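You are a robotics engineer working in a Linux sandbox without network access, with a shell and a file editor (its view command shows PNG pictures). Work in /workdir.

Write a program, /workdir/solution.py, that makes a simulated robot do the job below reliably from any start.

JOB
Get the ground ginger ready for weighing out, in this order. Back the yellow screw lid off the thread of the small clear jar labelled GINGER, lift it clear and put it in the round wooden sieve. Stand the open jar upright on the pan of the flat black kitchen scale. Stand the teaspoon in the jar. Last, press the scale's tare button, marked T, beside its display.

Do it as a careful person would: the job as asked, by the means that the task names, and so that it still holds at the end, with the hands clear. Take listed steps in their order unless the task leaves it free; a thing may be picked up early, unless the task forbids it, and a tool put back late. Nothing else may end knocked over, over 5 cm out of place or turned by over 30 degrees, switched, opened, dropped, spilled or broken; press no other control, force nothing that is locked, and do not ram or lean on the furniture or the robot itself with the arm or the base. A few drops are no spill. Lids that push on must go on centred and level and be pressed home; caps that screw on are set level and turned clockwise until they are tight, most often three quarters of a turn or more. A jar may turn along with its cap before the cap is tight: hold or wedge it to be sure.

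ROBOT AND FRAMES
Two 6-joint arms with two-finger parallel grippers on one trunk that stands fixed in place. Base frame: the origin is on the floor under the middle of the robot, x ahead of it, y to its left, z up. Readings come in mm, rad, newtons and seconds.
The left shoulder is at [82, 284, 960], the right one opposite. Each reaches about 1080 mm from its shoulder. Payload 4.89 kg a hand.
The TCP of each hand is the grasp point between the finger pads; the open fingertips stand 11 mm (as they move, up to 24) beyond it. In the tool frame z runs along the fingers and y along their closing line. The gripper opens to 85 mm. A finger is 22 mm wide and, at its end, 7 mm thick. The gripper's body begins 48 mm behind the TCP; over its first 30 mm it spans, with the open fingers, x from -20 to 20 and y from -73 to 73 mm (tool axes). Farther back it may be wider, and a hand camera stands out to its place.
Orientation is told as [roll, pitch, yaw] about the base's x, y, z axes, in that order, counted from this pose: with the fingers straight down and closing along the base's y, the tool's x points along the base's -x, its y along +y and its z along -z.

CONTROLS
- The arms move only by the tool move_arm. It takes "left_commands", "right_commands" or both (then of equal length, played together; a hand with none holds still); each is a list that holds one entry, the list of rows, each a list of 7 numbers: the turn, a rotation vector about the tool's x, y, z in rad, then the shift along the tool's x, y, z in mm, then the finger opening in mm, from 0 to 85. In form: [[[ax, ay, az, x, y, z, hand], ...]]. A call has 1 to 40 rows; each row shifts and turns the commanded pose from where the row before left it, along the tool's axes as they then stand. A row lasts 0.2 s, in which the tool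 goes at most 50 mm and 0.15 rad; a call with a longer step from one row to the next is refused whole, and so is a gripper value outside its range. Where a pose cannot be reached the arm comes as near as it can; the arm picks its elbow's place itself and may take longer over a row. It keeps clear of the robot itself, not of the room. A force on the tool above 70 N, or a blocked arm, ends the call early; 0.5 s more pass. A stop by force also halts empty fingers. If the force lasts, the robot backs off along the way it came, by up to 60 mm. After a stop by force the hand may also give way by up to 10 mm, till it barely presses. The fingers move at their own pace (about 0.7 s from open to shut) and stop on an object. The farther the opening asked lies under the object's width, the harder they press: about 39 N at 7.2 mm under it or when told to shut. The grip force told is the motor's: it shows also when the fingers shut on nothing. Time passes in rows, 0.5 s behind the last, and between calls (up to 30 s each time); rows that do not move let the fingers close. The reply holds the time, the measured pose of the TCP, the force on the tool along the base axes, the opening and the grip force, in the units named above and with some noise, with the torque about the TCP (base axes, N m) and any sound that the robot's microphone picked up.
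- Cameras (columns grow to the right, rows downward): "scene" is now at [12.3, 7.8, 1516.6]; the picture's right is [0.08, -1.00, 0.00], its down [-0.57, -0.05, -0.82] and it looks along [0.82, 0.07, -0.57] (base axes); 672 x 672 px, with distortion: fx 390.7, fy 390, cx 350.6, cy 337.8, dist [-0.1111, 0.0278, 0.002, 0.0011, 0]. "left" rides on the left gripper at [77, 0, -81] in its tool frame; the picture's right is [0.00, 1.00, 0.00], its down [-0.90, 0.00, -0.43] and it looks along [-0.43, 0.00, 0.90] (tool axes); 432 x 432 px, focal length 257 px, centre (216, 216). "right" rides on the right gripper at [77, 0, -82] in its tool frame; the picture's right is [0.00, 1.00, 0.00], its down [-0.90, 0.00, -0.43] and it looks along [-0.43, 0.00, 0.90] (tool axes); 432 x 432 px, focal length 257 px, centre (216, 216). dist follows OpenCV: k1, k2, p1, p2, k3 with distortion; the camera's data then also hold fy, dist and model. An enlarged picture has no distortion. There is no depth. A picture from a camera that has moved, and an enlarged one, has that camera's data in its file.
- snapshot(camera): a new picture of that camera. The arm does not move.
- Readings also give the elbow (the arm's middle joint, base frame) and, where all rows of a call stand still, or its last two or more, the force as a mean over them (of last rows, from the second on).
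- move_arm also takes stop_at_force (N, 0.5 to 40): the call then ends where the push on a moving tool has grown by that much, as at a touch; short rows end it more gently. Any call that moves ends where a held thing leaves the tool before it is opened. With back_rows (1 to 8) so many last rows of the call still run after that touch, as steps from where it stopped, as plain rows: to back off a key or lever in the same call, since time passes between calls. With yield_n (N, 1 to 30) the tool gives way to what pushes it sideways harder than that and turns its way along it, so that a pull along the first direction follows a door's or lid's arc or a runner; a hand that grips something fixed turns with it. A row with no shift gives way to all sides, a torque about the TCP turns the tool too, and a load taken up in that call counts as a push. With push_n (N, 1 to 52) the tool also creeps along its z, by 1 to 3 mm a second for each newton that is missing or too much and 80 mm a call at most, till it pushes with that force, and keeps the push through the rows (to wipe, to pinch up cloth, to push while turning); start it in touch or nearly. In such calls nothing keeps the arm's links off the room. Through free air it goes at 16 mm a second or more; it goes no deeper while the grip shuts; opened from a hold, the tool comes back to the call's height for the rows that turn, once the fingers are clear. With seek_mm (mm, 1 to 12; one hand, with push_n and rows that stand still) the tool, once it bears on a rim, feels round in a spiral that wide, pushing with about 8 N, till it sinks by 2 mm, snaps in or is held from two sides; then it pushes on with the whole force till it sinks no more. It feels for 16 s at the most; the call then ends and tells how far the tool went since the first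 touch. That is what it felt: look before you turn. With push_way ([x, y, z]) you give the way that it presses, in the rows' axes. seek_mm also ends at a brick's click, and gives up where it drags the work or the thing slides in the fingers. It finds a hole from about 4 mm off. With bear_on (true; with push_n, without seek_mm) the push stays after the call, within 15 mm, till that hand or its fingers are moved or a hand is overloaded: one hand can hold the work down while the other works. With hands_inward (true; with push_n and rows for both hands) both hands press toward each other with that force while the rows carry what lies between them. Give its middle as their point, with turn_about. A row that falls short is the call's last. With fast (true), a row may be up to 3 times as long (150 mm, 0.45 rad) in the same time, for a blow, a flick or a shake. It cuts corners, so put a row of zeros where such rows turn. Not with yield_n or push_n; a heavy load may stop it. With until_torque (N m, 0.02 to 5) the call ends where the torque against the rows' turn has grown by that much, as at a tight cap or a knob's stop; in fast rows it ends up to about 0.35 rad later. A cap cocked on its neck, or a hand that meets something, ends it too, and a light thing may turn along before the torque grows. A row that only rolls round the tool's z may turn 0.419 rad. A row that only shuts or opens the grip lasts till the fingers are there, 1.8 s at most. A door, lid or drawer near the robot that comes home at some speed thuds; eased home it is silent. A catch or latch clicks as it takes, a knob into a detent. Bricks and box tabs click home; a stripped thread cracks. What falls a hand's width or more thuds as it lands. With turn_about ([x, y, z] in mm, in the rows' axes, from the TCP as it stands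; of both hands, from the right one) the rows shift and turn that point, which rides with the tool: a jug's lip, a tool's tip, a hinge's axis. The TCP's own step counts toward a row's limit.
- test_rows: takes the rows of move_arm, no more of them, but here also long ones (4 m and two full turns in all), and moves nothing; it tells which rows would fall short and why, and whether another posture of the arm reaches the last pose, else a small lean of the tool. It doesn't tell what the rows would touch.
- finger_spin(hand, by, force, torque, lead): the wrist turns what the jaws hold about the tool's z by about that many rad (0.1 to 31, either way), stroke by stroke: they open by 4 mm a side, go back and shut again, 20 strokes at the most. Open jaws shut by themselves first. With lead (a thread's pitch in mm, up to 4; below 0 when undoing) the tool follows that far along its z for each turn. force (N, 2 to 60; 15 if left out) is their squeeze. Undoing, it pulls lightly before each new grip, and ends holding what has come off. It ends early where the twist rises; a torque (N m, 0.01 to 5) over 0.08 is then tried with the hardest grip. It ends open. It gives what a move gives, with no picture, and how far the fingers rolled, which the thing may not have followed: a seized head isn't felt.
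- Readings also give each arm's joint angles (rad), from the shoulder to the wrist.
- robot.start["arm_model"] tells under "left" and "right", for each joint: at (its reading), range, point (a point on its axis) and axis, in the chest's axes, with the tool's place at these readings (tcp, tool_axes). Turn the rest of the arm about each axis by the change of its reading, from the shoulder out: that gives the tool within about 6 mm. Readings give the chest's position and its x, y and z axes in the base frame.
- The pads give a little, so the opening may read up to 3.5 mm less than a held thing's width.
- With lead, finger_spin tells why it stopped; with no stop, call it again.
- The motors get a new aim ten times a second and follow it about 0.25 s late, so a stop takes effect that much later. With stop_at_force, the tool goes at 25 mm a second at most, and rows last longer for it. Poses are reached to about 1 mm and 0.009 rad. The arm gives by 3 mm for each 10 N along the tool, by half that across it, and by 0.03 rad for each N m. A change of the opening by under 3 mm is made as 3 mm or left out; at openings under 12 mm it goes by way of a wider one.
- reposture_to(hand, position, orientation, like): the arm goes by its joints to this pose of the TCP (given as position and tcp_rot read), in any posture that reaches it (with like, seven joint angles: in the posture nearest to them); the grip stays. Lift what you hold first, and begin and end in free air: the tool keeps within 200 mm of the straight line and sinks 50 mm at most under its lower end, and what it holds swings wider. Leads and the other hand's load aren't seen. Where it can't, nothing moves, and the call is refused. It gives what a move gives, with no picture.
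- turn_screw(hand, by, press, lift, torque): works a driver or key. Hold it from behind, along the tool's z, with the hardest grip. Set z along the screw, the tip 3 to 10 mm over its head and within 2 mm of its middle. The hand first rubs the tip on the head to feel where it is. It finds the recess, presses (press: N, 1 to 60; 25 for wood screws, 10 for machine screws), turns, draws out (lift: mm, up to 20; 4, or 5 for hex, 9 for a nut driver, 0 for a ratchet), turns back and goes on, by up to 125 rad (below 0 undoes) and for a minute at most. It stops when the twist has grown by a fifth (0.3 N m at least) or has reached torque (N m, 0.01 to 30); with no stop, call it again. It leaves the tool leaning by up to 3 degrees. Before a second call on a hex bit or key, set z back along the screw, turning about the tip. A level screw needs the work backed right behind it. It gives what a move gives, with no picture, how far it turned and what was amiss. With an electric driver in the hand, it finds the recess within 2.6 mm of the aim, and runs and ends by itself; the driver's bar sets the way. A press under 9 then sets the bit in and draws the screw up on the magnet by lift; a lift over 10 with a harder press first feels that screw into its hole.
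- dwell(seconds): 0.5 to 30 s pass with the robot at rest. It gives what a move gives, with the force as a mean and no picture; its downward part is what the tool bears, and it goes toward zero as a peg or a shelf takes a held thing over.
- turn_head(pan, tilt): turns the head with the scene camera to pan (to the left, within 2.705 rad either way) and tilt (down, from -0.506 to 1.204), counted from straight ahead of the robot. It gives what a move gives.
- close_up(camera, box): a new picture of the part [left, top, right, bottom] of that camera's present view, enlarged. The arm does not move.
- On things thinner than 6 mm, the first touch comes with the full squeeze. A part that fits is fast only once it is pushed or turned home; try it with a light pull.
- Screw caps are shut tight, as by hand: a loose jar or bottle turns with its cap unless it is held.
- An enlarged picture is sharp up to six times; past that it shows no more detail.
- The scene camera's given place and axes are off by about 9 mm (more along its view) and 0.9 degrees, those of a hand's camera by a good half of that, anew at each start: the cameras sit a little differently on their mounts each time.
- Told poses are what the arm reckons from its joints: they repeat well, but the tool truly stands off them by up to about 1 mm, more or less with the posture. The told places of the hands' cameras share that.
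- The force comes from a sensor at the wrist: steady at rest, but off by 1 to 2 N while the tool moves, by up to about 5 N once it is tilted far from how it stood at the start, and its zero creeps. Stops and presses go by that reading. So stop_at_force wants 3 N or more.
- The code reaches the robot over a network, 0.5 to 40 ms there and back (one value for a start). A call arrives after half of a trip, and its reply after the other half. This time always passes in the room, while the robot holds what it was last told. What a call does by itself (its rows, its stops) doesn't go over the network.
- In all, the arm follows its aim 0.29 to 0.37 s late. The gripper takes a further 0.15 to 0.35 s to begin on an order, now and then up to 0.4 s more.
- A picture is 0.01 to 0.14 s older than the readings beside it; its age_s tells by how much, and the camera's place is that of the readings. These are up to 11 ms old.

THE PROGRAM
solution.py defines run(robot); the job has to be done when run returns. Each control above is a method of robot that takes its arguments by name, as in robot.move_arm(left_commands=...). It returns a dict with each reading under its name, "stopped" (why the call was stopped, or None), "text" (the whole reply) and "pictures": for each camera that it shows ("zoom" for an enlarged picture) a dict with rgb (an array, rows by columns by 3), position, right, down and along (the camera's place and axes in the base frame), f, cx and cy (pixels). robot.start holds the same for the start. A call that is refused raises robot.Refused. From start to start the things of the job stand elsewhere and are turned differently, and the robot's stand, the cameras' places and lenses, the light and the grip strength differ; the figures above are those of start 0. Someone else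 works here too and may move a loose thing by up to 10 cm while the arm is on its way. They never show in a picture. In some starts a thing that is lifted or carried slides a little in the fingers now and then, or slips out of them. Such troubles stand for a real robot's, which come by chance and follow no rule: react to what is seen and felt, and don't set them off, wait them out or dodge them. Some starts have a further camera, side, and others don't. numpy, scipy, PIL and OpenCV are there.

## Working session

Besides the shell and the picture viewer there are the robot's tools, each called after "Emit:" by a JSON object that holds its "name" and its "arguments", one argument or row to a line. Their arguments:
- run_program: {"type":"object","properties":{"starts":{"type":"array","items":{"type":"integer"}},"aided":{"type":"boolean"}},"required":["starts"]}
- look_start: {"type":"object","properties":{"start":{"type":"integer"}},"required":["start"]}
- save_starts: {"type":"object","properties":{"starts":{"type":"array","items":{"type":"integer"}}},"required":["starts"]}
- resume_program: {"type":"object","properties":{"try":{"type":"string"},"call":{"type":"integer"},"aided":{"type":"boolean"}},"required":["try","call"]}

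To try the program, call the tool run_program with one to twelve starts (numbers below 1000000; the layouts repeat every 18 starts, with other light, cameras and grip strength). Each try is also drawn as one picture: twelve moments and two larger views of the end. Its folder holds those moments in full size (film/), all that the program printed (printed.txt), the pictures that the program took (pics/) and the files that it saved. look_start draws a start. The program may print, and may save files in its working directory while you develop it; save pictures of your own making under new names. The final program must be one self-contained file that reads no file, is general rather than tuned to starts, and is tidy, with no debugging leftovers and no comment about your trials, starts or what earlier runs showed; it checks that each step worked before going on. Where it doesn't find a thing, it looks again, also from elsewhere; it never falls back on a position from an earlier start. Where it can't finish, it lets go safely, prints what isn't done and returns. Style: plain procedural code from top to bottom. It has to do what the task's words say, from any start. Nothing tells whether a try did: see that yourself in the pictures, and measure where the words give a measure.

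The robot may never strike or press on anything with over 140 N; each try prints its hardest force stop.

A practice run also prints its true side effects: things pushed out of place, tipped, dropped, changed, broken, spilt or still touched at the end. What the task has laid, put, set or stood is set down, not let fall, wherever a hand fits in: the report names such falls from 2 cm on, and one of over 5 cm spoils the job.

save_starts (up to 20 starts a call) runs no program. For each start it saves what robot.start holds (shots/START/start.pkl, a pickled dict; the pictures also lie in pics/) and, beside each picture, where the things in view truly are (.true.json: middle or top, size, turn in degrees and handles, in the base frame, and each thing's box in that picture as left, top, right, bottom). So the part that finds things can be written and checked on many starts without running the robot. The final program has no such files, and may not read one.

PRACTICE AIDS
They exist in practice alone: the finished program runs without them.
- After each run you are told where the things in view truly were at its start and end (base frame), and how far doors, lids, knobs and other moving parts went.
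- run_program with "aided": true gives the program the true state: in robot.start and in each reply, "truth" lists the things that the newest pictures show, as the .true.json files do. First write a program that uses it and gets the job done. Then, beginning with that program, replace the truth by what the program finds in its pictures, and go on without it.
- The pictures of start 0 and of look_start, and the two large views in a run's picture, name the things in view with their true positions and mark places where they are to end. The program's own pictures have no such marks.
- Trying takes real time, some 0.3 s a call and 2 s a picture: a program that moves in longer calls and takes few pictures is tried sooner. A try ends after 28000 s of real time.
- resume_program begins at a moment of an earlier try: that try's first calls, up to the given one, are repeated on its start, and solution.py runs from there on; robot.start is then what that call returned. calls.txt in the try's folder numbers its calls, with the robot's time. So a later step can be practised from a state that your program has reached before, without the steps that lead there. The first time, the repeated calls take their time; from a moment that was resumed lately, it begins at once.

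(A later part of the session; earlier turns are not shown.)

```bash
cd /workdir; ls; cat src/a_head.py src/b_view.py src/c_find.py
```

```text
dev
pics
runs
shots
solution.py
src
src_018
start0
"""Open the ginger jar, lay its lid in the sieve, stand the jar on the scale, stand the teaspoon in it, and tare.

The right hand holds and carries the jar and presses the button; the left hand handles the lid and the spoon.
Everything is found with the two hand cameras. Lengths are in mm, angles in degrees unless they are joint angles.
A pose is a pair: the TCP's position, and a matrix with the tool's axes as its columns.
"""
from contextlib import suppress

import cv2
import numpy as np
from scipy import ndimage
from scipy.optimize import least_squares, minimize
from scipy.spatial import cKDTree
from scipy.spatial.transform import Rotation

# Sizes of the things; heights count from what they stand on.
JAR_RADIUS, JAR_HEIGHT, GINGER_DEPTH = 35.5, 100, 40
LID_RADIUS, LID_HEIGHT, LID_TOP = 34.7, 14, 103
SIEVE_RADIUS, SIEVE_HEIGHT, SIEVE_FLOOR = 88, 62, 16
SCALE_HALF, SCALE_HEIGHT = (110, 85), 18
PAN, DISPLAY, BUTTON = (18, 0), (-86, 0), (-86, -55)  # from the scale's middle: towards its back, to its left
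SPOON_PINCH, SPOON_NECK = -13, 5  # places to hold the spoon, from its middle towards its bowl
FAN_FOOT, FAN_REACH = 100, 145

# The arms.
SHOULDER = dict(left=np.array([60.0, 420.0, 960.0]), right=np.array([60.0, -420.0, 960.0]))
UPPER_ARM, FOREARM, WRIST_ASIDE, WRIST_LINK, WRIST_TO_TCP = 425, 392, 134, 100, 242
FINGER_HALF = 11  # half a finger's width
FINGER_BALLS = 12  # so many of the balls that cover a hand belong to its fingers
CAMERA_PLACE, CAMERA_ALONG = np.array([77.0, 0.0, -81.0]), np.array([-0.43, 0.0, 0.9])  # in the tool frame
WRIST_UP = [0.1, 0.1, 0.0, 1.7, -0.5, -1.57, 0.0]  # a posture that keeps the right wrist above a level tool
STROKE = 60  # how far the left hand turns the lid with each grip
OTHER = dict(left='right', right='left')

AREA = (500, 1220, -450, 800)  # the part of the room that is searched: x from, to, y from, to
UP = np.array([0.0, 0.0, 1.0])
DOWN = np.diag([-1.0, 1.0, -1.0])  # the tool's axes with its fingers straight down
ASIDE = np.array([300.0, 700.0, 1300.0]), DOWN  # stands in for the left hand where it will have made way

now = {}  # the latest readings
world = {}  # what has been found so far
loads = {}  # for a hand that holds something, balls that cover it (tool frame)
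opening = {}  # the opening that each hand was last told
gripped = {}  # the opening at which each hand's fingers then stopped
camera_fix = {}  # each hand camera's shift and turn on its mount


class Failed(Exception):
    """A step cannot be finished."""


class Slipped(Failed):
    """A held thing has left the fingers."""


# ---------------------------------------------------------------- geometry

def at(xy, height):
    """The point at this height above the counter."""
    return np.array([xy[0], xy[1], world['counter'] + height])


def lifted(xy, height):
    """Many points at these heights above the counter."""
    z = np.broadcast_to(world['counter'] + np.asarray(height, float), xy.shape[:-1])
    return np.concatenate([xy, z[..., None]], axis=-1)


def way(heading):
    """The level unit vector along a heading."""
    return np.array([np.cos(np.radians(heading)), np.sin(np.radians(heading)), 0.0])


def bearing(step):
    """The heading of a vector."""
    return np.degrees(np.arctan2(step[1], step[0]))


def apart(a, b):
    """The distance between two places, seen from above."""
    return np.hypot(a[0] - b[0], a[1] - b[1])


def distances(points, centre):
    """The distances of many places from one, seen from above."""
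    return np.linalg.norm(points[..., :2] - centre[:2], axis=-1)


def placed(thing, local):
    """Points given along and across a thing (x, y, heading), in the base frame's x and y."""
    return thing[:2] + np.asarray(local, float) @ np.array([way(thing[2])[:2], way(thing[2] + 90)[:2]])


def lattice(xs, ys):
    return np.stack(np.meshgrid(xs, ys, indexing='ij'), axis=-1).astype(float)


def cells(step):
    """A grid of places over the area that is searched."""
    return lattice(np.arange(AREA[0], AREA[1], step), np.arange(AREA[2], AREA[3], step))


def circle(count):
    angles = np.arange(count) * 2 * np.pi / count
    return np.column_stack([np.cos(angles), np.sin(angles)])


def corners(xs, ys, zs):
    return np.array([[x, y, z] for x in xs for y in ys for z in zs], float)


def column(xy, top):
    """Points above these places, from the counter up to a height."""
    return np.vstack([lifted(xy, height) for height in np.linspace(0, top, int(top / 8) + 2)])


def fingertip(width):
    """How far the fingertips stand beyond the TCP."""
    return np.interp(width, [30, 70, 85], [23.5, 15, 11])


# ---------------------------------------------------------------- pictures

def ramp(value, low, high):
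    """0 at low, 1 at high, and level beyond them."""
    return np.clip((value - low) / (high - low), 0, 1).astype(np.float32)


def corrected(view, fix):
    """The camera's place and axes, given how it sits on its mount."""
    return view['place'] + view['axes'] @ fix[:3], view['axes'] @ cv2.Rodrigues(fix[3:])[0]


def project(view, points):
    """The pixels that show these points."""
    place, axes = corrected(view, camera_fix[view['hand']])
    seen = (points - place) @ axes
    return seen[..., :2] / np.maximum(seen[..., 2:], 1e-3) * view['f'] + view['centre']


def on_plane(view, pixels, z, fix):
    """The points on a level plane that these pixels show."""
    place, axes = corrected(view, fix)
    rays = np.column_stack([(pixels - view['centre']) / view['f'], np.ones(len(pixels))]) @ axes.T
    return place + rays * (z - place[2]) / rays[:, 2:]


def sample(view, image, points):
    """The image's values at a two-dimensional array of points, and which of them are in sight."""
    pixels = np.clip(project(view, points), -9, 9999).astype(np.float32)
    values = cv2.remap(image, pixels, None, cv2.INTER_LINEAR, borderMode=cv2.BORDER_REPLICATE)
    return values, cv2.remap(view['mask'], pixels, None, cv2.INTER_NEAREST) > 0


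def mask_out(view, points):
    """Count what lies behind the hull of these points as out of sight."""
    pixels = np.clip(project(view, points), -9999, 9999).astype(np.int32)
    cv2.fillConvexPoly(view['mask'], cv2.convexHull(pixels), 0)


def log_colours(view):
    return np.log(cv2.GaussianBlur(view['rgb'].astype(np.float32), (0, 0), 0.8) + 5)


def add_colours(view):
    """Give a view maps, from 0 to 1, of the things' colours. They count from the colour of the counter's wood."""
    red, green, blue = cv2.split(log_colours(view))
    colours = np.dstack([green - red, green - blue, green])
    values, ok = sample(view, colours, lifted(cells(6)[16:100], 0))
    values = values[ok]
    wood = world.setdefault(view['hand'] + ' wood', np.median(values, axis=0))
    for radius in (0.12, 0.08, 0.06, 0.06):
        alike = np.linalg.norm((values - wood) * [1, 0.5, 0.1], axis=1) < radius
        if alike.sum() > 50:
            wood = np.median(values[alike], axis=0)
    green, warm, light = cv2.split(colours - wood)
    sheen = np.clip(light - 0.1, 0, 0.45)
    glare = ramp(view['rgb'][..., 0], 230.0, 248.0) * ramp(view['rgb'][..., 1], 180.0, 205.0) * ramp(warm, -0.3, -0.2)
    yellow = np.maximum(ramp(warm + sheen, 0.25, 0.55), glare) * ramp(light + warm, 0, 0.3)
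    view['light'] = light
    view['yellow'] = yellow * ramp(green, -0.3, -0.2) * ramp(green, 0.35, 0.2)
    view['ginger'] = ramp(warm, 0.1, 0.3) * ramp(green, -0.25, -0.15) * ramp(green, 0.35, 0.2)
    view['beech'] = ramp(warm - green, 0.04, 0.22) * ramp(warm, 0.6, 0.4) * ramp(green, -0.25, -0.17)
    view['black'] = ramp(green - warm, 0.05, 0.3)
    view['blue'] = ramp(green - warm, 0.5, 0.7) * ramp(green, 0.2, 0.3)
    view['steel'] = ramp(green, 0.01, 0.11)
    view['shine'] = view['steel'] * np.maximum(ramp(light, -0.5, -0.2), ramp(warm, -0.17, -0.1))
    view['clutter'] = ramp(cv2.GaussianBlur(np.hypot(green, warm / 2), (0, 0), 1.0), 0.03, 0.07)


def make_view(hand, picture, position, axes, width):
    """A picture with its camera and its colour maps, and with the hand's own body and fingers masked."""
    rgb = np.ascontiguousarray(picture['rgb'])
    view = dict(hand=hand, rgb=rgb, mask=np.ones(rgb.shape[:2], np.uint8), f=picture['f'],
                place=np.array(picture['position'], float), centre=np.array([picture['cx'], picture['cy']]) - 0.5,
                axes=np.column_stack([picture['right'], picture['down'], picture['along']]))
    tip, half = fingertip(width) + 3, width / 2
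    mask_out(view, position + corners([-20, 20], [-60, 60], [-80, -51]) @ axes.T)
    for side in (-1, 1):
        pad = corners([-14, 14], [side * (half - 3), side * (half + 12)], [tip - 42, tip])
        link = np.vstack([corners([-16, 16], [side * (half - 2), side * (half + 24)], [tip - 42]),
                          corners([-20, 20], [side * 15, side * 80], [-78])])
        mask_out(view, position + pad @ axes.T)
        mask_out(view, position + link @ axes.T)
    add_colours(view)
    return view


def summit(three):
    """Where a parabola through three values has its top, counted from the middle one."""
    return (three[0] - three[2]) / (2 * (three[0] + three[2] - 2 * three[1]) - 1e-9)


def match_grain(first, second, flats, points):
    """Pixel pairs that show the same bit of the counter's grain in two views."""
    patch, reach = 14, 12
    wide = patch + reach
    (grain_a, ok_a), (grain_b, ok_b) = flats
    pairs = []
    for r, c in np.argwhere((ok_a & ok_b)[::20, ::20]) * 20:
        fit = cv2.matchTemplate(grain_b[r - wide:r + wide + 1, c - wide:c + wide + 1],
                                grain_a[r - patch:r + patch + 1, c - patch:c + patch + 1], cv2.TM_CCOEFF_NORMED)
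        i, j = np.unravel_index(fit.argmax(), fit.shape)
        if fit[i, j] > 0.7 and 0 < min(i, j) and max(i, j) < 2 * reach:
            down, across = i + summit(fit[i - 1:i + 2, j]) - reach, j + summit(fit[i, j - 1:j + 2]) - reach
            step = down * (points[1, 0] - points[0, 0]) + across * (points[0, 1] - points[0, 0])
            pairs.append((points[r, c], points[r, c] + step))
    pairs = np.reshape(pairs, (-1, 2, 3))
    return first, project(first, pairs[:, 0]), second, project(second, pairs[:, 1])


def calibrate(views):
    """Find how the cameras sit on the hands, and the counter's height, by making the views of its grain agree."""
    points = lifted(cells(1.5), 0)
    flats = []
    for view in views:
        grey, ok = sample(view, view['rgb'].mean(axis=2, dtype=np.float32), points)
        rays = points - view['place']
        ok &= np.linalg.norm(rays, axis=2) < -2 * rays[..., 2]
        ok = ndimage.minimum_filter(ok, 41)
        ok[:27] = ok[-27:] = ok[:, :27] = ok[:, -27:] = False
        flats.append((cv2.GaussianBlur(grey, (0, 0), 1.2) - cv2.GaussianBlur(grey, (0, 0), 5), ok))
    matches = [match_grain(views[i], views[j], (flats[i], flats[j]), points)
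               for i in range(len(views)) for j in range(i)]
    if sum(len(match[1]) for match in matches) < 100:
        raise Failed('the counter is not seen well enough to set up the cameras')
    spread = np.array([3, 3, 5, 0.006, 0.006, 0.006])

    def gaps(x):
        fix, z = dict(left=x[:6] * spread, right=x[6:12] * spread), world['counter'] + x[12]
        return np.vstack([on_plane(a, pixels_a, z, fix[a['hand']]) - on_plane(b, pixels_b, z, fix[b['hand']])
                          for a, pixels_a, b, pixels_b in matches])[:, :2]

    x = np.zeros(13)
    for tolerance in (10, 5, 2.5, 1.5, 1, 1):
        weight = 1 / (1 + (np.linalg.norm(gaps(x), axis=1, keepdims=True) / tolerance) ** 2)
        x = least_squares(lambda x: np.r_[(gaps(x) * weight).ravel() / 3, x[:12]], x, max_nfev=3).x
    camera_fix.update(left=x[:6] * spread, right=x[6:12] * spread)
    world['counter'] += x[12]


# ---------------------------------------------------------------- finding things

def climb(score, start, steps):
    """The best place near the start, and its score."""
    simplex = np.vstack([start, start + np.diag(steps)])
    best = minimize(lambda x: -score(x), start, method='Nelder-Mead',
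                    options=dict(initial_simplex=simplex, xatol=0.1, fatol=1e-3))
    return best.x, -best.fun


def pooled(parts):
    """The mean of (values, in sight) pairs along their last axis; it counts less where little is in sight."""
    total = sum((values * ok).sum(axis=-1) for values, ok in parts)
    count = sum(ok.sum(axis=-1) for _, ok in parts)
    return total / np.maximum(count, 0.7 * parts[0][1].shape[-1])


def outline(views, colour, centres, radius, bottom, top, gap):
    """How much more of a colour lies just inside than just outside the outlines of upright cylinders."""
    out = circle(48)
    parts = []
    for view in views:
        height = np.where((view['place'][:2] - centres) @ out.T > radius, bottom, top)
        inner, ok = sample(view, view[colour], lifted(centres[:, None] + (radius - gap) * out, height))
        outer, also = sample(view, view[colour], lifted(centres[:, None] + (radius + gap) * out, height))
        parts.append((inner - outer, ok & also))
    return pooled(parts)


def filling(views, colour, centres, radius, height):
    """How much of a colour lies in level discs."""
    disc = np.vstack([circle(12) * radius, circle(6) * radius / 2])
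    return pooled([sample(view, view[colour], lifted(centres[:, None] + disc, height)) for view in views])


def share(views, colour, thing, points, heights, present=True):
    """How much of a colour is present at (or absent from) points on a thing."""
    parts = [sample(view, view[colour], lifted(placed(thing, points), heights)[None]) for view in views]
    return pooled([(values if present else 1 - values, ok) for values, ok in parts])[0]


def candidates(near, step):
    """Places to try: those near a last sighting, or all."""
    centres = cells(step).reshape(-1, 2)
    return centres if near is None else centres[distances(centres, near) < 150]


def find_round(views, centres, colour, radius, height, top, gaps):
    """Fit an upright cylinder of a colour, starting from the best of these places: its edge, its fill, and its place."""
    def edge(centres, gap):
        return outline(views, colour, centres, radius, top - height, top, gap)

    start = centres[(filling(views, colour, centres, 0.75 * radius, top) + edge(centres, 7)).argmax()]
    xy, fit = climb(lambda xy: np.mean([edge(xy[None], gap) for gap in gaps]), start, [3, 3])
    return fit, filling(views, colour, xy[None], 0.75 * radius, top)[0], np.r_[xy, top]


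def find_shape(views, near, colour, inside, heights, outside):
    """The best fits (x, y, heading) of a flat shape: its colour is at its inside points and not at its outside ones."""
    step, level = 3, np.mean(heights)
    parts = [sample(view, view[colour], lifted(cells(step), level)) for view in views]
    count = sum(ok.astype(np.float32) for _, ok in parts)
    flat = sum(values * ok for values, ok in parts) / np.maximum(count, 1)
    flat[count == 0] = 0.4
    allowed = True if near is None else distances(cells(step), near) < 150
    size = int(np.linalg.norm(outside, axis=1).max() / step) + 2
    rough = []
    for heading in range(0, 360, 4):
        kernel = np.zeros((2 * size + 1,) * 2, np.float32)
        for points, sign in ((inside, 1), (outside, -1)):
            spots = np.rint(placed(np.array([0, 0, heading]), points) / step).astype(int) + size
            np.add.at(kernel, tuple(spots.T), sign / len(points))
        fit = cv2.filter2D(flat, -1, kernel) * allowed
        i, j = np.unravel_index(fit.argmax(), fit.shape)
        rough.append((fit[i, j], AREA[0] + i * step, AREA[2] + j * step, heading))

    def score(thing):
        return share(views, colour, thing, inside, heights) + share(views, colour, thing, outside, level, False) - 1

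    return [climb(score, np.array(start[1:], float), [2, 2, 2]) for start in sorted(rough)[-6:]]


def lid_tops(xy):
    """The height that the lid's top would have at each place: on the jar or, once it is off, on what is there."""
    if 'jar' not in world:
        return np.full(len(xy), LID_TOP)
    floor = np.where(distances(xy, world['sieve']) < SIEVE_RADIUS, SIEVE_FLOOR, floor_under(xy))
    return np.where(distances(xy, world['jar']) < JAR_RADIUS + 20, LID_TOP, floor + LID_HEIGHT)


def find_lid(views, near=None):
    """The lid's middle and the height of its top."""
    centres = candidates(near, 8)
    tops = lid_tops(centres)
    found = [find_round(views, centres[tops == top], 'yellow', LID_RADIUS, LID_HEIGHT, top, (1, 3)) for top in set(tops)]
    world['score'] = max(found, key=lambda item: item[0])[:2]
    found = [(fit, lid) for fit, fill, lid in found if fit > 0.33 and fill > 0.6 and lid_tops(lid[None]) == lid[2]]
    return max(found, key=lambda item: item[0])[1] if found else None


def find_jar(views, near=None):
    """The open jar's middle, by the ginger in it, and the height of what it stands on."""
    base = SCALE_HEIGHT / 2
    for _ in range(2):
        centres = candidates(near, 8)
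        centres = centres[distances(centres, world['sieve']) > SIEVE_RADIUS]
        top = GINGER_DEPTH + base
        fit, fill, near = find_round(views, centres, 'ginger', JAR_RADIUS - 3, GINGER_DEPTH - 3, top, (3, 6))
        base = floor_under(near)
    world['score'] = fit, fill
    return np.r_[near[:2], base] if fit > 0.3 and fill > 0.5 else None


def find_sieve(views, near=None):
    """The sieve's middle."""
    def score(centres, gap):
        return outline(views, 'beech', centres, SIEVE_RADIUS, 0, SIEVE_HEIGHT, gap)

    centres = candidates(near, 6)
    xy, fit = climb(lambda xy: score(xy[None], 3)[0], centres[score(centres, 5).argmax()], [3, 3])
    world['score'] = fit,
    return xy if fit > 0.2 else None


def find_fan(views):
    """The middle of the foot of a table fan, whose head overhangs the counter; None if there is none."""
    centres = candidates(None, 10)
    score = outline(views, 'blue', centres, FAN_FOOT, 0, 10, 12) + filling(views, 'blue', centres, 70, 15)
    world['score'] = score.max(),
    return centres[score.argmax()] if score.max() > 0.8 else None


def scale_outline(gaps):
    """Points along the scale's sides, short of its corners, so far outside of them."""
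    along = np.linspace(-0.8, 0.8, 20)
    sides = []
    for half_x, half_y in (np.add(SCALE_HALF, gap) for gap in gaps):
        sides += [lattice(along * half_x, [-half_y, half_y]), lattice([-half_x, half_x], along * half_y)]
    return np.vstack([side.reshape(-1, 2) for side in sides])


def find_scale(views, near=None):
    """The scale's middle and the heading from its display to its back."""
    gaps = np.array([1, 3, 6, 10])
    found = find_shape(views, near, 'black', scale_outline(-gaps), SCALE_HEIGHT - 6, scale_outline(gaps))
    scale, fit = max(found, key=lambda item: item[1])
    options = scale, scale + [0, 0, 180]
    if 'scale' in world:
        front, back = (way(option[2]) @ way(world['scale'][2]) for option in options)
    else:
        front, back = filling(views, 'light', np.array([placed(one, DISPLAY) for one in options]), 11, SCALE_HEIGHT)
    world['score'] = fit, abs(front - back)
    if fit < 0.45 or abs(front - back) < 0.2:
        return None
    return options[0] if front > back else options[1]


def off_scale(xy):
    """How far places lie outside the scale's outline."""
    local = placed(np.array([0, 0, -world['scale'][2]]), xy[..., :2] - world['scale'][:2])
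    return np.linalg.norm(np.maximum(np.abs(local) - SCALE_HALF, 0), axis=-1)


def floor_under(xy):
    """The height of what a thing at this place stands on: the scale or the counter."""
    return SCALE_HEIGHT * (off_scale(xy) == 0)


def spoon_outline():
    """Points on the spoon's handle, in its bowl, left and right of its handle, and round its ends."""
    along = np.arange(-66, 22, 3)
    handle, left, right = (lattice(along, across).reshape(-1, 2) for across in ([-2, 2], [9], [-9]))
    bowl = np.vstack([circle(24) * [17, 10], circle(12) * [8, 5]]) + [49, 0]
    ends = np.vstack([circle(36)[-15:] * [26, 20] + [49, 0], circle(36)[:16] * [26, 20] + [49, 0],
                      lattice([-75, -78], [-3, 0, 3]).reshape(-1, 2)])
    return handle, bowl, left, right, ends


def find_spoon(views, near=None):
    """The lying spoon's middle and the heading from its handle to its bowl: on the wood, or else on something dark."""
    handle, bowl, left, right, ends = spoon_outline()
    inside, outside = np.vstack([handle, bowl]), np.vstack([left, right, ends])
    rise = np.interp(handle[:, 0], [-45, 20], [1.5, 13])
    for colour, base in (('steel', 0), ('shine', 0), ('shine', SCALE_HEIGHT)):
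        found = []
        for spoon, fit in find_shape(views, near, colour, inside, base + np.r_[rise, np.full(len(bowl), 8)], outside):
            beside = min(share(views, colour, spoon, side, base + 7, False) for side in (left, right))
            around = share(views, colour, spoon, ends, base + 8, False)
            weakest = min(share(views, colour, spoon, handle, base + rise) + beside,
                          share(views, colour, spoon, bowl, base + 8) + around) - 1
            found.append((fit, weakest, spoon))
        fit, weakest, spoon = max(found, key=lambda item: item[0] + item[1])
        world['score'] = fit, weakest
        if fit > 0.5 and weakest > 0.35 and base == floor_under(spoon):
            return spoon
    return None


FINDERS = dict(lid=find_lid, jar=find_jar, sieve=find_sieve, scale=find_scale, spoon=find_spoon)


def map_clutter(views):
    """Note where the counter is bare, and the space that the other things on it may take up."""
    step = 8
    xy = cells(step)
    solid = []
    for height in range(0, 130, step):
        parts = [sample(view, view['clutter'], lifted(xy, height)) for view in views]
        through = sum(ok & (values < 0.3) for values, ok in parts)
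        solid.append(through < np.maximum(1, sum(ok for _, ok in parts) // 2 - 1))
    solid = np.logical_and.accumulate(solid)
    counter = xy[..., 0] > xy[np.argmax(solid[0].mean(axis=1) < 0.7), 0, 0] + step
    known = obstacles('fan').query(lifted(xy, 0), distance_upper_bound=40)[0] < 22
    known |= distances(xy, world['sieve']) < SIEVE_RADIUS
    standing = ndimage.binary_opening(solid[2] & counter & ~known, np.ones((2, 2)))
    solid &= ndimage.binary_dilation(standing, iterations=2) & counter & ~known
    skin = solid & ~ndimage.binary_erosion(solid, border_value=1)
    skin[-1] = solid[-1]
    world['clutter'] = np.vstack([lifted(xy[layer], level * step) for level, layer in enumerate(skin)])
    world['edge'] = xy[counter][:, 0].min()
    world['bare'] = xy[ndimage.distance_transform_edt(counter & ~solid[0]) * step > 50]


def display_points():
    """A fine grid of points on the scale's display."""
    grid = lattice(np.arange(-8, 8, 0.5), np.arange(-25, 25, 0.5))
    return lifted(placed(world['scale'], DISPLAY + grid), SCALE_HEIGHT)


def writing_width(view):
    """How wide the writing on the scale's display is."""
    light, ok = sample(view, view['light'], display_points())
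    ink = np.flatnonzero((light < np.percentile(light, [4, 80]).mean()).mean(axis=0) > 0.15)
    return (ink[-1] - ink[0]) / 2 if ok.all() and len(ink) else np.inf


def likeness(before, after, points, slack=0):
    """How alike two pictures' fine detail is where the first shows a grid of points: 1 if nothing has changed.

    The detail may have shifted by as many steps of the grid as the slack tells.
    """
    patches = (sample(before, view['light'], points)[0] for view in (before, after))
    old, new = (patch - cv2.GaussianBlur(patch, (0, 0), 3) for patch in patches)
    rows, columns = old.shape
    return cv2.matchTemplate(new, old[slack:rows - slack, slack:columns - slack], cv2.TM_CCOEFF_NORMED).max()


def new_handle(before, after):
    """How plainly a thin handle has come to stick out of the jar between two pictures from one place, from 0 to 1."""
    jar, heights = world['jar'], np.arange(60, 125, 3)
    change = log_colours(after) - log_colours(before)
    change -= np.median(change, axis=(0, 1))
    across = way(bearing(jar - before['place']) + 90)[:2]
    at_rim, lean = lattice(np.arange(-36, 37, 1.5), np.arange(-0.9, 0.9, 0.04)).reshape(-1, 2, 1).transpose(1, 0, 2)
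    lines = jar[:2] + (at_rim + lean * (heights - JAR_HEIGHT))[..., None] * across
    on, left, right = (sample(before, change, lifted(lines + gap * across, jar[2] + heights))[0] for gap in (0, -8, 8))
    contrast = np.abs([on, on - left, on - right]).max(axis=3).min(axis=0)
    return ramp(contrast, 0.03, 0.12).mean(axis=1).max()
```

```bash
cd /workdir; cat src/e_plan.py src/f_move.py
```

```text
# ---------------------------------------------------------------- planning

def tool(heading, pitch, roll=0):
    """The tool's axes: fingers down, tipped forward along the heading, then rolled (180 puts the camera on top)."""
    tipped = Rotation.from_euler('ZY', [heading, -pitch], degrees=True).as_matrix()
    return tipped @ DOWN @ Rotation.from_euler('z', roll, degrees=True).as_matrix()


def pose(hand):
    """Where the hand is now."""
    axes = Rotation.from_euler('xyz', now[hand + '_tcp_rot']).as_matrix() @ DOWN
    return np.array(now[hand + '_position'], float), axes


def resting(hand):
    """A pose that is up and back, out of the other hand's way."""
    if hand == 'left':
        return at((560, 380), 300), tool(20, 25, 180)
    return at((520, -290), 300), tool(30, 66, 180)


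def backed(goal, distance):
    return goal[0] - goal[1][:, 2] * distance, goal[1]


def raised(goal, height):
    return goal[0] + UP * height, goal[1]


def shifted(goal, start, end):
    """A pose moved level by as much as lies between two places."""
    return goal[0] + np.r_[end[:2] - start[:2], 0], goal[1]


def outward(hand, xy):
    """The heading from the arm's shoulder to a place."""
    return bearing(np.asarray(xy[:2]) - SHOULDER[hand][:2])


def hand_balls(width):
    """Balls (x, y, z, radius, in the tool frame) that cover the hand: first the fingers, then camera and body."""
    tip, half = fingertip(width), width / 2
    finger = np.array([[-5, half + 4, tip - 6, 6], [5, half + 4, tip - 6, 6], [0, half + 6, tip - 22, 11],
                       [0, half + 11, tip - 42, 15], [0, 40 + 0.42 * half, -52, 20], [0, 40 + 0.35 * half, -80, 22]])
    body = [[0, -22, -74, 24], [0, 22, -74, 24], [74, 0, -107, 22], [90, 0, -107, 22], [50, 0, -115, 18],
            [-44, 0, -100, 17], [-44, 0, -118, 17], *([0, 0, z, 40] for z in (-135, -170, -205, -240, -270))]
    return np.vstack([finger, finger * [1, -1, 1, 1], body])


def arm_shape(hand, positions, frames):
    """For each pose: with what ease the arm reaches it (as a gap), its last joint's angle, and points on its links.

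    The left arm works with its first wrist joint behind the tool, the right arm with that joint ahead of it or above.
    """
    side = 1 if hand == 'left' else -1
    along = frames[:, :, 2]
    wrist = positions - WRIST_TO_TCP * along
    span = wrist - SHOULDER[hand]
    turn = np.arctan2(span[:, 1], span[:, 0]) + side * np.arcsin(np.minimum(WRIST_ASIDE / np.hypot(*span[:, :2].T), 1))
    across = np.column_stack([-np.sin(turn), np.cos(turn), 0 * turn])
    link = side * np.cross(along, across)
    bend = np.linalg.norm(link, axis=1)
    link /= np.maximum(bend, 1e-6)[:, None]
    roll = np.degrees(np.arctan2(np.sum(link * frames[:, :, 1], axis=1), -np.sum(link * frames[:, :, 0], axis=1)))
    knuckle = wrist - WRIST_LINK * link
    forearm_end = knuckle + side * WRIST_ASIDE * across
    span = forearm_end - SHOULDER[hand]
    length = np.linalg.norm(span, axis=1, keepdims=True)
    ahead = (length ** 2 + UPPER_ARM ** 2 - FOREARM ** 2) / (2 * length)
    aloft = np.sqrt(np.maximum(UPPER_ARM ** 2 - ahead ** 2, 0))
    elbow = SHOULDER[hand] + (ahead * span + aloft * np.cross(span, across)) / length
    fold = np.sum(link * (elbow - forearm_end), axis=1)
    ease = np.min([length[:, 0] - 290, 3 * (UPPER_ARM + FOREARM - 6 - length[:, 0]), 200 * (bend - 0.35),
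                   3 * (174 - np.abs(roll)), 0.9 * FOREARM - fold], axis=0)
    points = [forearm_end + part * (elbow - forearm_end) for part in np.linspace(0, 1, 9)]
    points += [knuckle + side * aside * across for aside in (0, 45, 90, 160)]
    points += [(knuckle + wrist) / 2, knuckle - 25 * link]
    return ease, roll, np.stack(points, axis=1)


def body_balls(hand, positions, frames, width, load=None):
    """The middles, in each pose, and the radii of balls that cover the load, the hand and the arm."""
    links = arm_shape(hand, positions, frames)[2]
    balls = hand_balls(width) if load is None else np.vstack([load, hand_balls(width)])
    middles = positions[:, None] + np.einsum('nij,kj->nki', frames, balls[:, :3])
    return np.concatenate([middles, links], axis=1), np.r_[balls[:, 3], np.full(links.shape[1], 44)]


def line(hand, start, goal, step, turn):
    """Poses along a straight move. The tool rolls the long way round where the short way crosses its joint's stop."""
    change = start[1].T @ goal[1]
    normal = np.cross(UP, change[:, 2])
    swing = normal / max(np.linalg.norm(normal), 1e-9) * np.arctan2(np.linalg.norm(normal), change[2, 2])
    left_over = Rotation.from_rotvec(-swing).as_matrix() @ change
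    short = np.arctan2(left_over[1, 0], left_over[0, 0])
    for twist in (short, short - np.copysign(2 * np.pi, short)):
        count = max(np.linalg.norm(goal[0] - start[0]) / step, np.hypot(np.linalg.norm(swing), twist) / turn, 1)
        parts = np.linspace(0, 1, int(np.ceil(count)) + 1)[:, None]
        positions = start[0] + parts * (goal[0] - start[0])
        frames = start[1] @ (Rotation.from_rotvec(parts * swing) * Rotation.from_rotvec(parts * twist * UP)).as_matrix()
        if np.abs(np.diff(arm_shape(hand, positions, frames)[1])).max() < 180:
            break
    return positions, frames


def thing_points(name):
    """Points on a thing, as it stands now."""
    thing = world[name]
    if name == 'lid':
        return column(thing[:2] + np.vstack([circle(24) * JAR_RADIUS, circle(8) * 18]), thing[2])
    if name == 'jar':
        return column(thing[:2] + circle(24) * JAR_RADIUS, thing[2] + JAR_HEIGHT)
    if name == 'sieve':
        return column(thing + np.vstack([circle(60) * SIEVE_RADIUS, circle(60) * (SIEVE_RADIUS - 4)]), SIEVE_HEIGHT)
    if name == 'scale':
        top = lattice(np.linspace(-1, 1, 23), np.linspace(-1, 1, 18)).reshape(-1, 2) * SCALE_HALF
        return column(placed(thing, top), SCALE_HEIGHT)
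    if name == 'spoon':
        return column(placed(thing, np.vstack(spoon_outline()[:2])), 12)
    if name == 'fan':
        return column(thing + circle(60) * FAN_REACH, 450)
    return thing


def obstacles(*skip):
    """A search tree of points on all that stands on the counter, but for the things named."""
    names = [name for name in (*FINDERS, 'fan', 'clutter') if name in world and name not in skip]
    return cKDTree(np.vstack([thing_points(name) for name in names]))


def clearance(hand, poses, room, width=None, other=None):
    """The least gap to the room, to the other arm and to the arm's limits along straight moves through these poses.

    The opening and the other hand's pose are the present ones unless they are given.
    Parts of the arm that are hardly moved from where they are now count as having more room than they do.
    """
    present = tuple(part[None] for part in pose(hand))
    lines = [line(hand, start, goal, 12, 0.15) for start, goal in zip(poses, poses[1:])]
    positions, frames = (np.concatenate(part) for part in zip(present, *lines))
    ease = arm_shape(hand, positions, frames)[0][1:].min()
    if ease < -15:
        return -np.inf
    middles, radii = body_balls(hand, positions, frames, width or now[hand + '_width'], loads.get(hand))
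    radii = radii - np.maximum(20 - np.linalg.norm(middles[1:] - middles[0], axis=2), 0)
    middles, body = middles[1:], FINGER_BALLS + len(loads.get(hand, ()))
    to_things = room.query(middles, distance_upper_bound=100)[0] - radii
    to_counter = (middles[..., 2] - radii - world['counter'])[:, body:]
    partner = OTHER[hand]
    position, axes = other or pose(partner)
    theirs, their_radii = body_balls(partner, position[None], axes[None], 85)
    between = np.linalg.norm(middles[:, :, None] - theirs[0], axis=3) - radii[..., None] - their_radii
    if other or partner in loads:
        between = between[..., FINGER_BALLS:]
    return min(ease, between.min(), to_things.min(), to_counter.min()) if between.min() > 0 else -np.inf


def choose(options, gap, wanted=12, least=0):
    """The first option with the gap wanted, else the roomiest one that has the least gap, else None."""
    best, widest = None, least
    for option in options:
        width = gap(option)
        if width >= wanted:
            return option
        if width > widest + (0 if best is None else 1):
            best, widest = option, width
    return best


def free_route(hand, goal):
    """Poses that lead the hand through free air to a goal: straight, or over the things in between; else None."""
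    start, room = pose(hand), obstacles()
    routes = [[start, goal]]
    for height in (150, 200, 250, 300):
        first, last = (raised(end, max(world['counter'] + height - end[0][2], 0)) for end in (start, goal))
        middle = at((start[0] + goal[0]) / 2, height)
        middle -= way(outward(hand, middle)) * max(apart(middle, SHOULDER[hand]) - 650, 0)
        routes += [[start, first, last, goal], [start, (middle, start[1]), (middle, goal[1]), goal]]
    routes += [[start, backed(start, back), resting(hand), backed(goal, back), goal] for back in (0, 60)]
    return choose(routes, lambda route: clearance(hand, route, room), wanted=25, least=-15)


def carry_route(hand, goal, room, heights):
    """Poses that lead up and across to above a goal, as low as there is room for; else None."""
    start = pose(hand)
    routes = [[raised(start, height), (np.r_[goal[0][:2], start[0][2] + height], goal[1])] for height in heights]
    return choose(routes, lambda route: clearance(hand, route, room), wanted=15, least=-15)


# ---------------------------------------------------------------- moving and looking

def emptied(hand):
    """Whether the fingers have closed on, past what they had gripped."""
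    return now[hand + '_width'] < max(gripped[hand] - 4, gripped[hand] / 2)


def send(robot, hand, rows, **options):
    """Play the rows; True if they were stopped early."""
    for first in range(0, len(rows), 40):
        now.update(robot.move_arm(**{hand + '_commands': [rows[first:first + 40]]}, **options))
        if hand in loads and emptied(hand):
            del loads[hand]
            raise Slipped(f'the {hand} hand lost what it held')
        if now['stopped']:
            return True
    return False


def grip(robot, hand, width):
    """Open or shut the fingers and tell where they stopped."""
    loads.pop(hand, None)
    if opening[hand] != width:
        opening[hand] = width
        send(robot, hand, [[0, 0, 0, 0, 0, 0, width]])
    gripped[hand] = now[hand + '_width']
    return gripped[hand]


def shut_on(robot, hand, radius):
    """Shut the fingers and tell whether they have met something round of this size."""
    return abs(grip(robot, hand, 0) - 2 * radius) < 6


def hold(hand, points, radius):
    """Note that the hand now carries something that balls round these points cover."""
    position, axes = pose(hand)
    loads[hand] = np.column_stack([(points - position) @ axes, np.full(len(points), radius)])


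def move(robot, hand, goal, step=40, touch=None):
    """Go straight to a pose. With touch, stop where the force has grown by that much, and tell whether it did."""
    positions, frames = line(hand, pose(hand), goal, step, 0.135)
    turns = Rotation.from_matrix(frames[:-1].transpose(0, 2, 1) @ frames[1:]).as_rotvec()
    shifts = np.einsum('nij,ni->nj', frames[:-1], np.diff(positions, axis=0))
    rows = np.column_stack([turns, shifts, np.full(len(turns), opening[hand])]).tolist()
    if touch:
        return send(robot, hand, rows, stop_at_force=touch)
    if send(robot, hand, rows) or np.linalg.norm(pose(hand)[0] - goal[0]) > 10:
        raise Failed(f'the {hand} hand was held up on its way')
    return False


def travel(robot, hand, goal):
    """Go to a pose through free air."""
    route = free_route(hand, goal)
    if route is None:
        raise Failed(f'there is no free way for the {hand} hand')
    for end in route[1:]:
        if np.linalg.norm(end[0] - pose(hand)[0]) > 2 or np.abs(end[1] - pose(hand)[1]).max() > 0.02:
            move(robot, hand, end)


def rest(robot, hand):
    travel(robot, hand, resting(hand))


def set_down(robot, hand, goal):
    """Lower what is held along a straight line to a pose, and on from there till it rests."""
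    if not move(robot, hand, goal, 4, touch=5) and not move(robot, hand, raised(goal, -20), 3, touch=5):
        raise Failed(f'the {hand} hand feels nothing under what it holds')


def let_go(robot, hand, width=85, distance=120):
    """Open the fingers and back away along them."""
    grip(robot, hand, width)
    move(robot, hand, backed(pose(hand), distance), 20)


def mask_robot(view, hand):
    """Mask what the hand holds, and the other arm."""
    position, axes = pose(hand)
    if hand in loads:
        cover = loads[hand][:, None, :3] + corners([-1, 1], [-1, 1], [-1, 1]) * loads[hand][:, None, 3:]
        mask_out(view, position + cover.reshape(-1, 3) @ axes.T)
    position, axes = pose(OTHER[hand])
    (middles,), radii = body_balls(OTHER[hand], position[None], axes[None], now[OTHER[hand] + '_width'])
    for middle, radius in zip(middles, radii + 4):
        if (middle - view['place']) @ view['axes'][:, 2] > 2 * radius:
            mask_out(view, middle + radius * circle(12) @ view['axes'][:, :2].T)


def look(robot, hand):
    """A new view from a hand's camera."""
    now.update(robot.snapshot(camera=hand))
    view = make_view(hand, now['pictures'][hand], *pose(hand), now[hand + '_width'])
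    mask_robot(view, hand)
    return view


def look_down_at(robot, target, distance):
    """Bring the left camera over a point, as near as there is room for, and take a picture past what the hand holds."""
    sight = CAMERA_PLACE + distance * (CAMERA_ALONG + [0, 0.35 * ('left' in loads), 0])
    options = []
    for pitch in (25, 40, 55, 70):
        for turn in (25, -25, 50, -50):
            axes = tool(outward('left', target) + turn, pitch, 180)
            options.append((target - axes @ sight, axes))
    rolls = arm_shape('left', *map(np.array, zip(pose('left'), *options)))[1]
    room = obstacles()
    for i in np.argsort(np.abs(rolls[1:] - rolls[0]) > 180, kind='stable'):
        if clearance('left', [options[i]] * 2, room) > 45 and free_route('left', options[i]):
            travel(robot, 'left', options[i])
            break
    return look(robot, 'left')


def search(robot, name, last=None):
    """Find a thing afresh: look where it was last, and then from other places over the counter."""
    last = world.get(name) if last is None else last
    spots = [(640, 150), (850, 300), (800, -50), (620, 380), (950, 100), (600, -100), (540, 150)]
    for spot in spots if last is None else [last] + spots:
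        found = FINDERS[name]([look_down_at(robot, at(spot, 0), 340)])
        if found is not None:
            world[name] = found
            return
    raise Failed(f'the {name} is not to be seen')


def find_again(robot, name, view):
    """Find a thing in a view, near where it was, or else search for it."""
    seen = FINDERS[name]([view], world[name])
    if seen is None:
        search(robot, name)
    else:
        world[name] = seen


def differ(a, b):
    """Whether two sightings are too far apart to be of a thing that has stayed put."""
    return apart(a, b) > 7 or np.any(np.abs((a[2:] - b[2:] + 180) % 360 - 180) > 7)


def close_in(robot, hand, name, goal, stages, watcher=None):
    """Bring the hand along its fingers towards a pose at a thing, looking at each of these distances from it.

    Gives the pose as corrected by the last look. Where the thing is no longer in its place, the hand backs out,
    the thing is found again and None is given.
    """
    planned = world[name]
    travel(robot, hand, backed(goal, stages[0]))
    for stage in stages:
        bumped = stage != stages[0] and move(robot, hand, backed(shifted(goal, planned, world[name]), stage), touch=10)
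        seen = FINDERS[name]([look(robot, watcher or hand)], world[name])
        if bumped or seen is None or differ(seen, world[name]):
            move(robot, hand, backed(pose(hand), stages[0] - stage), 20)
            find_again(robot, name, look(robot, watcher or hand))
            return None
        world[name] = seen
    return shifted(goal, planned, world[name])
```

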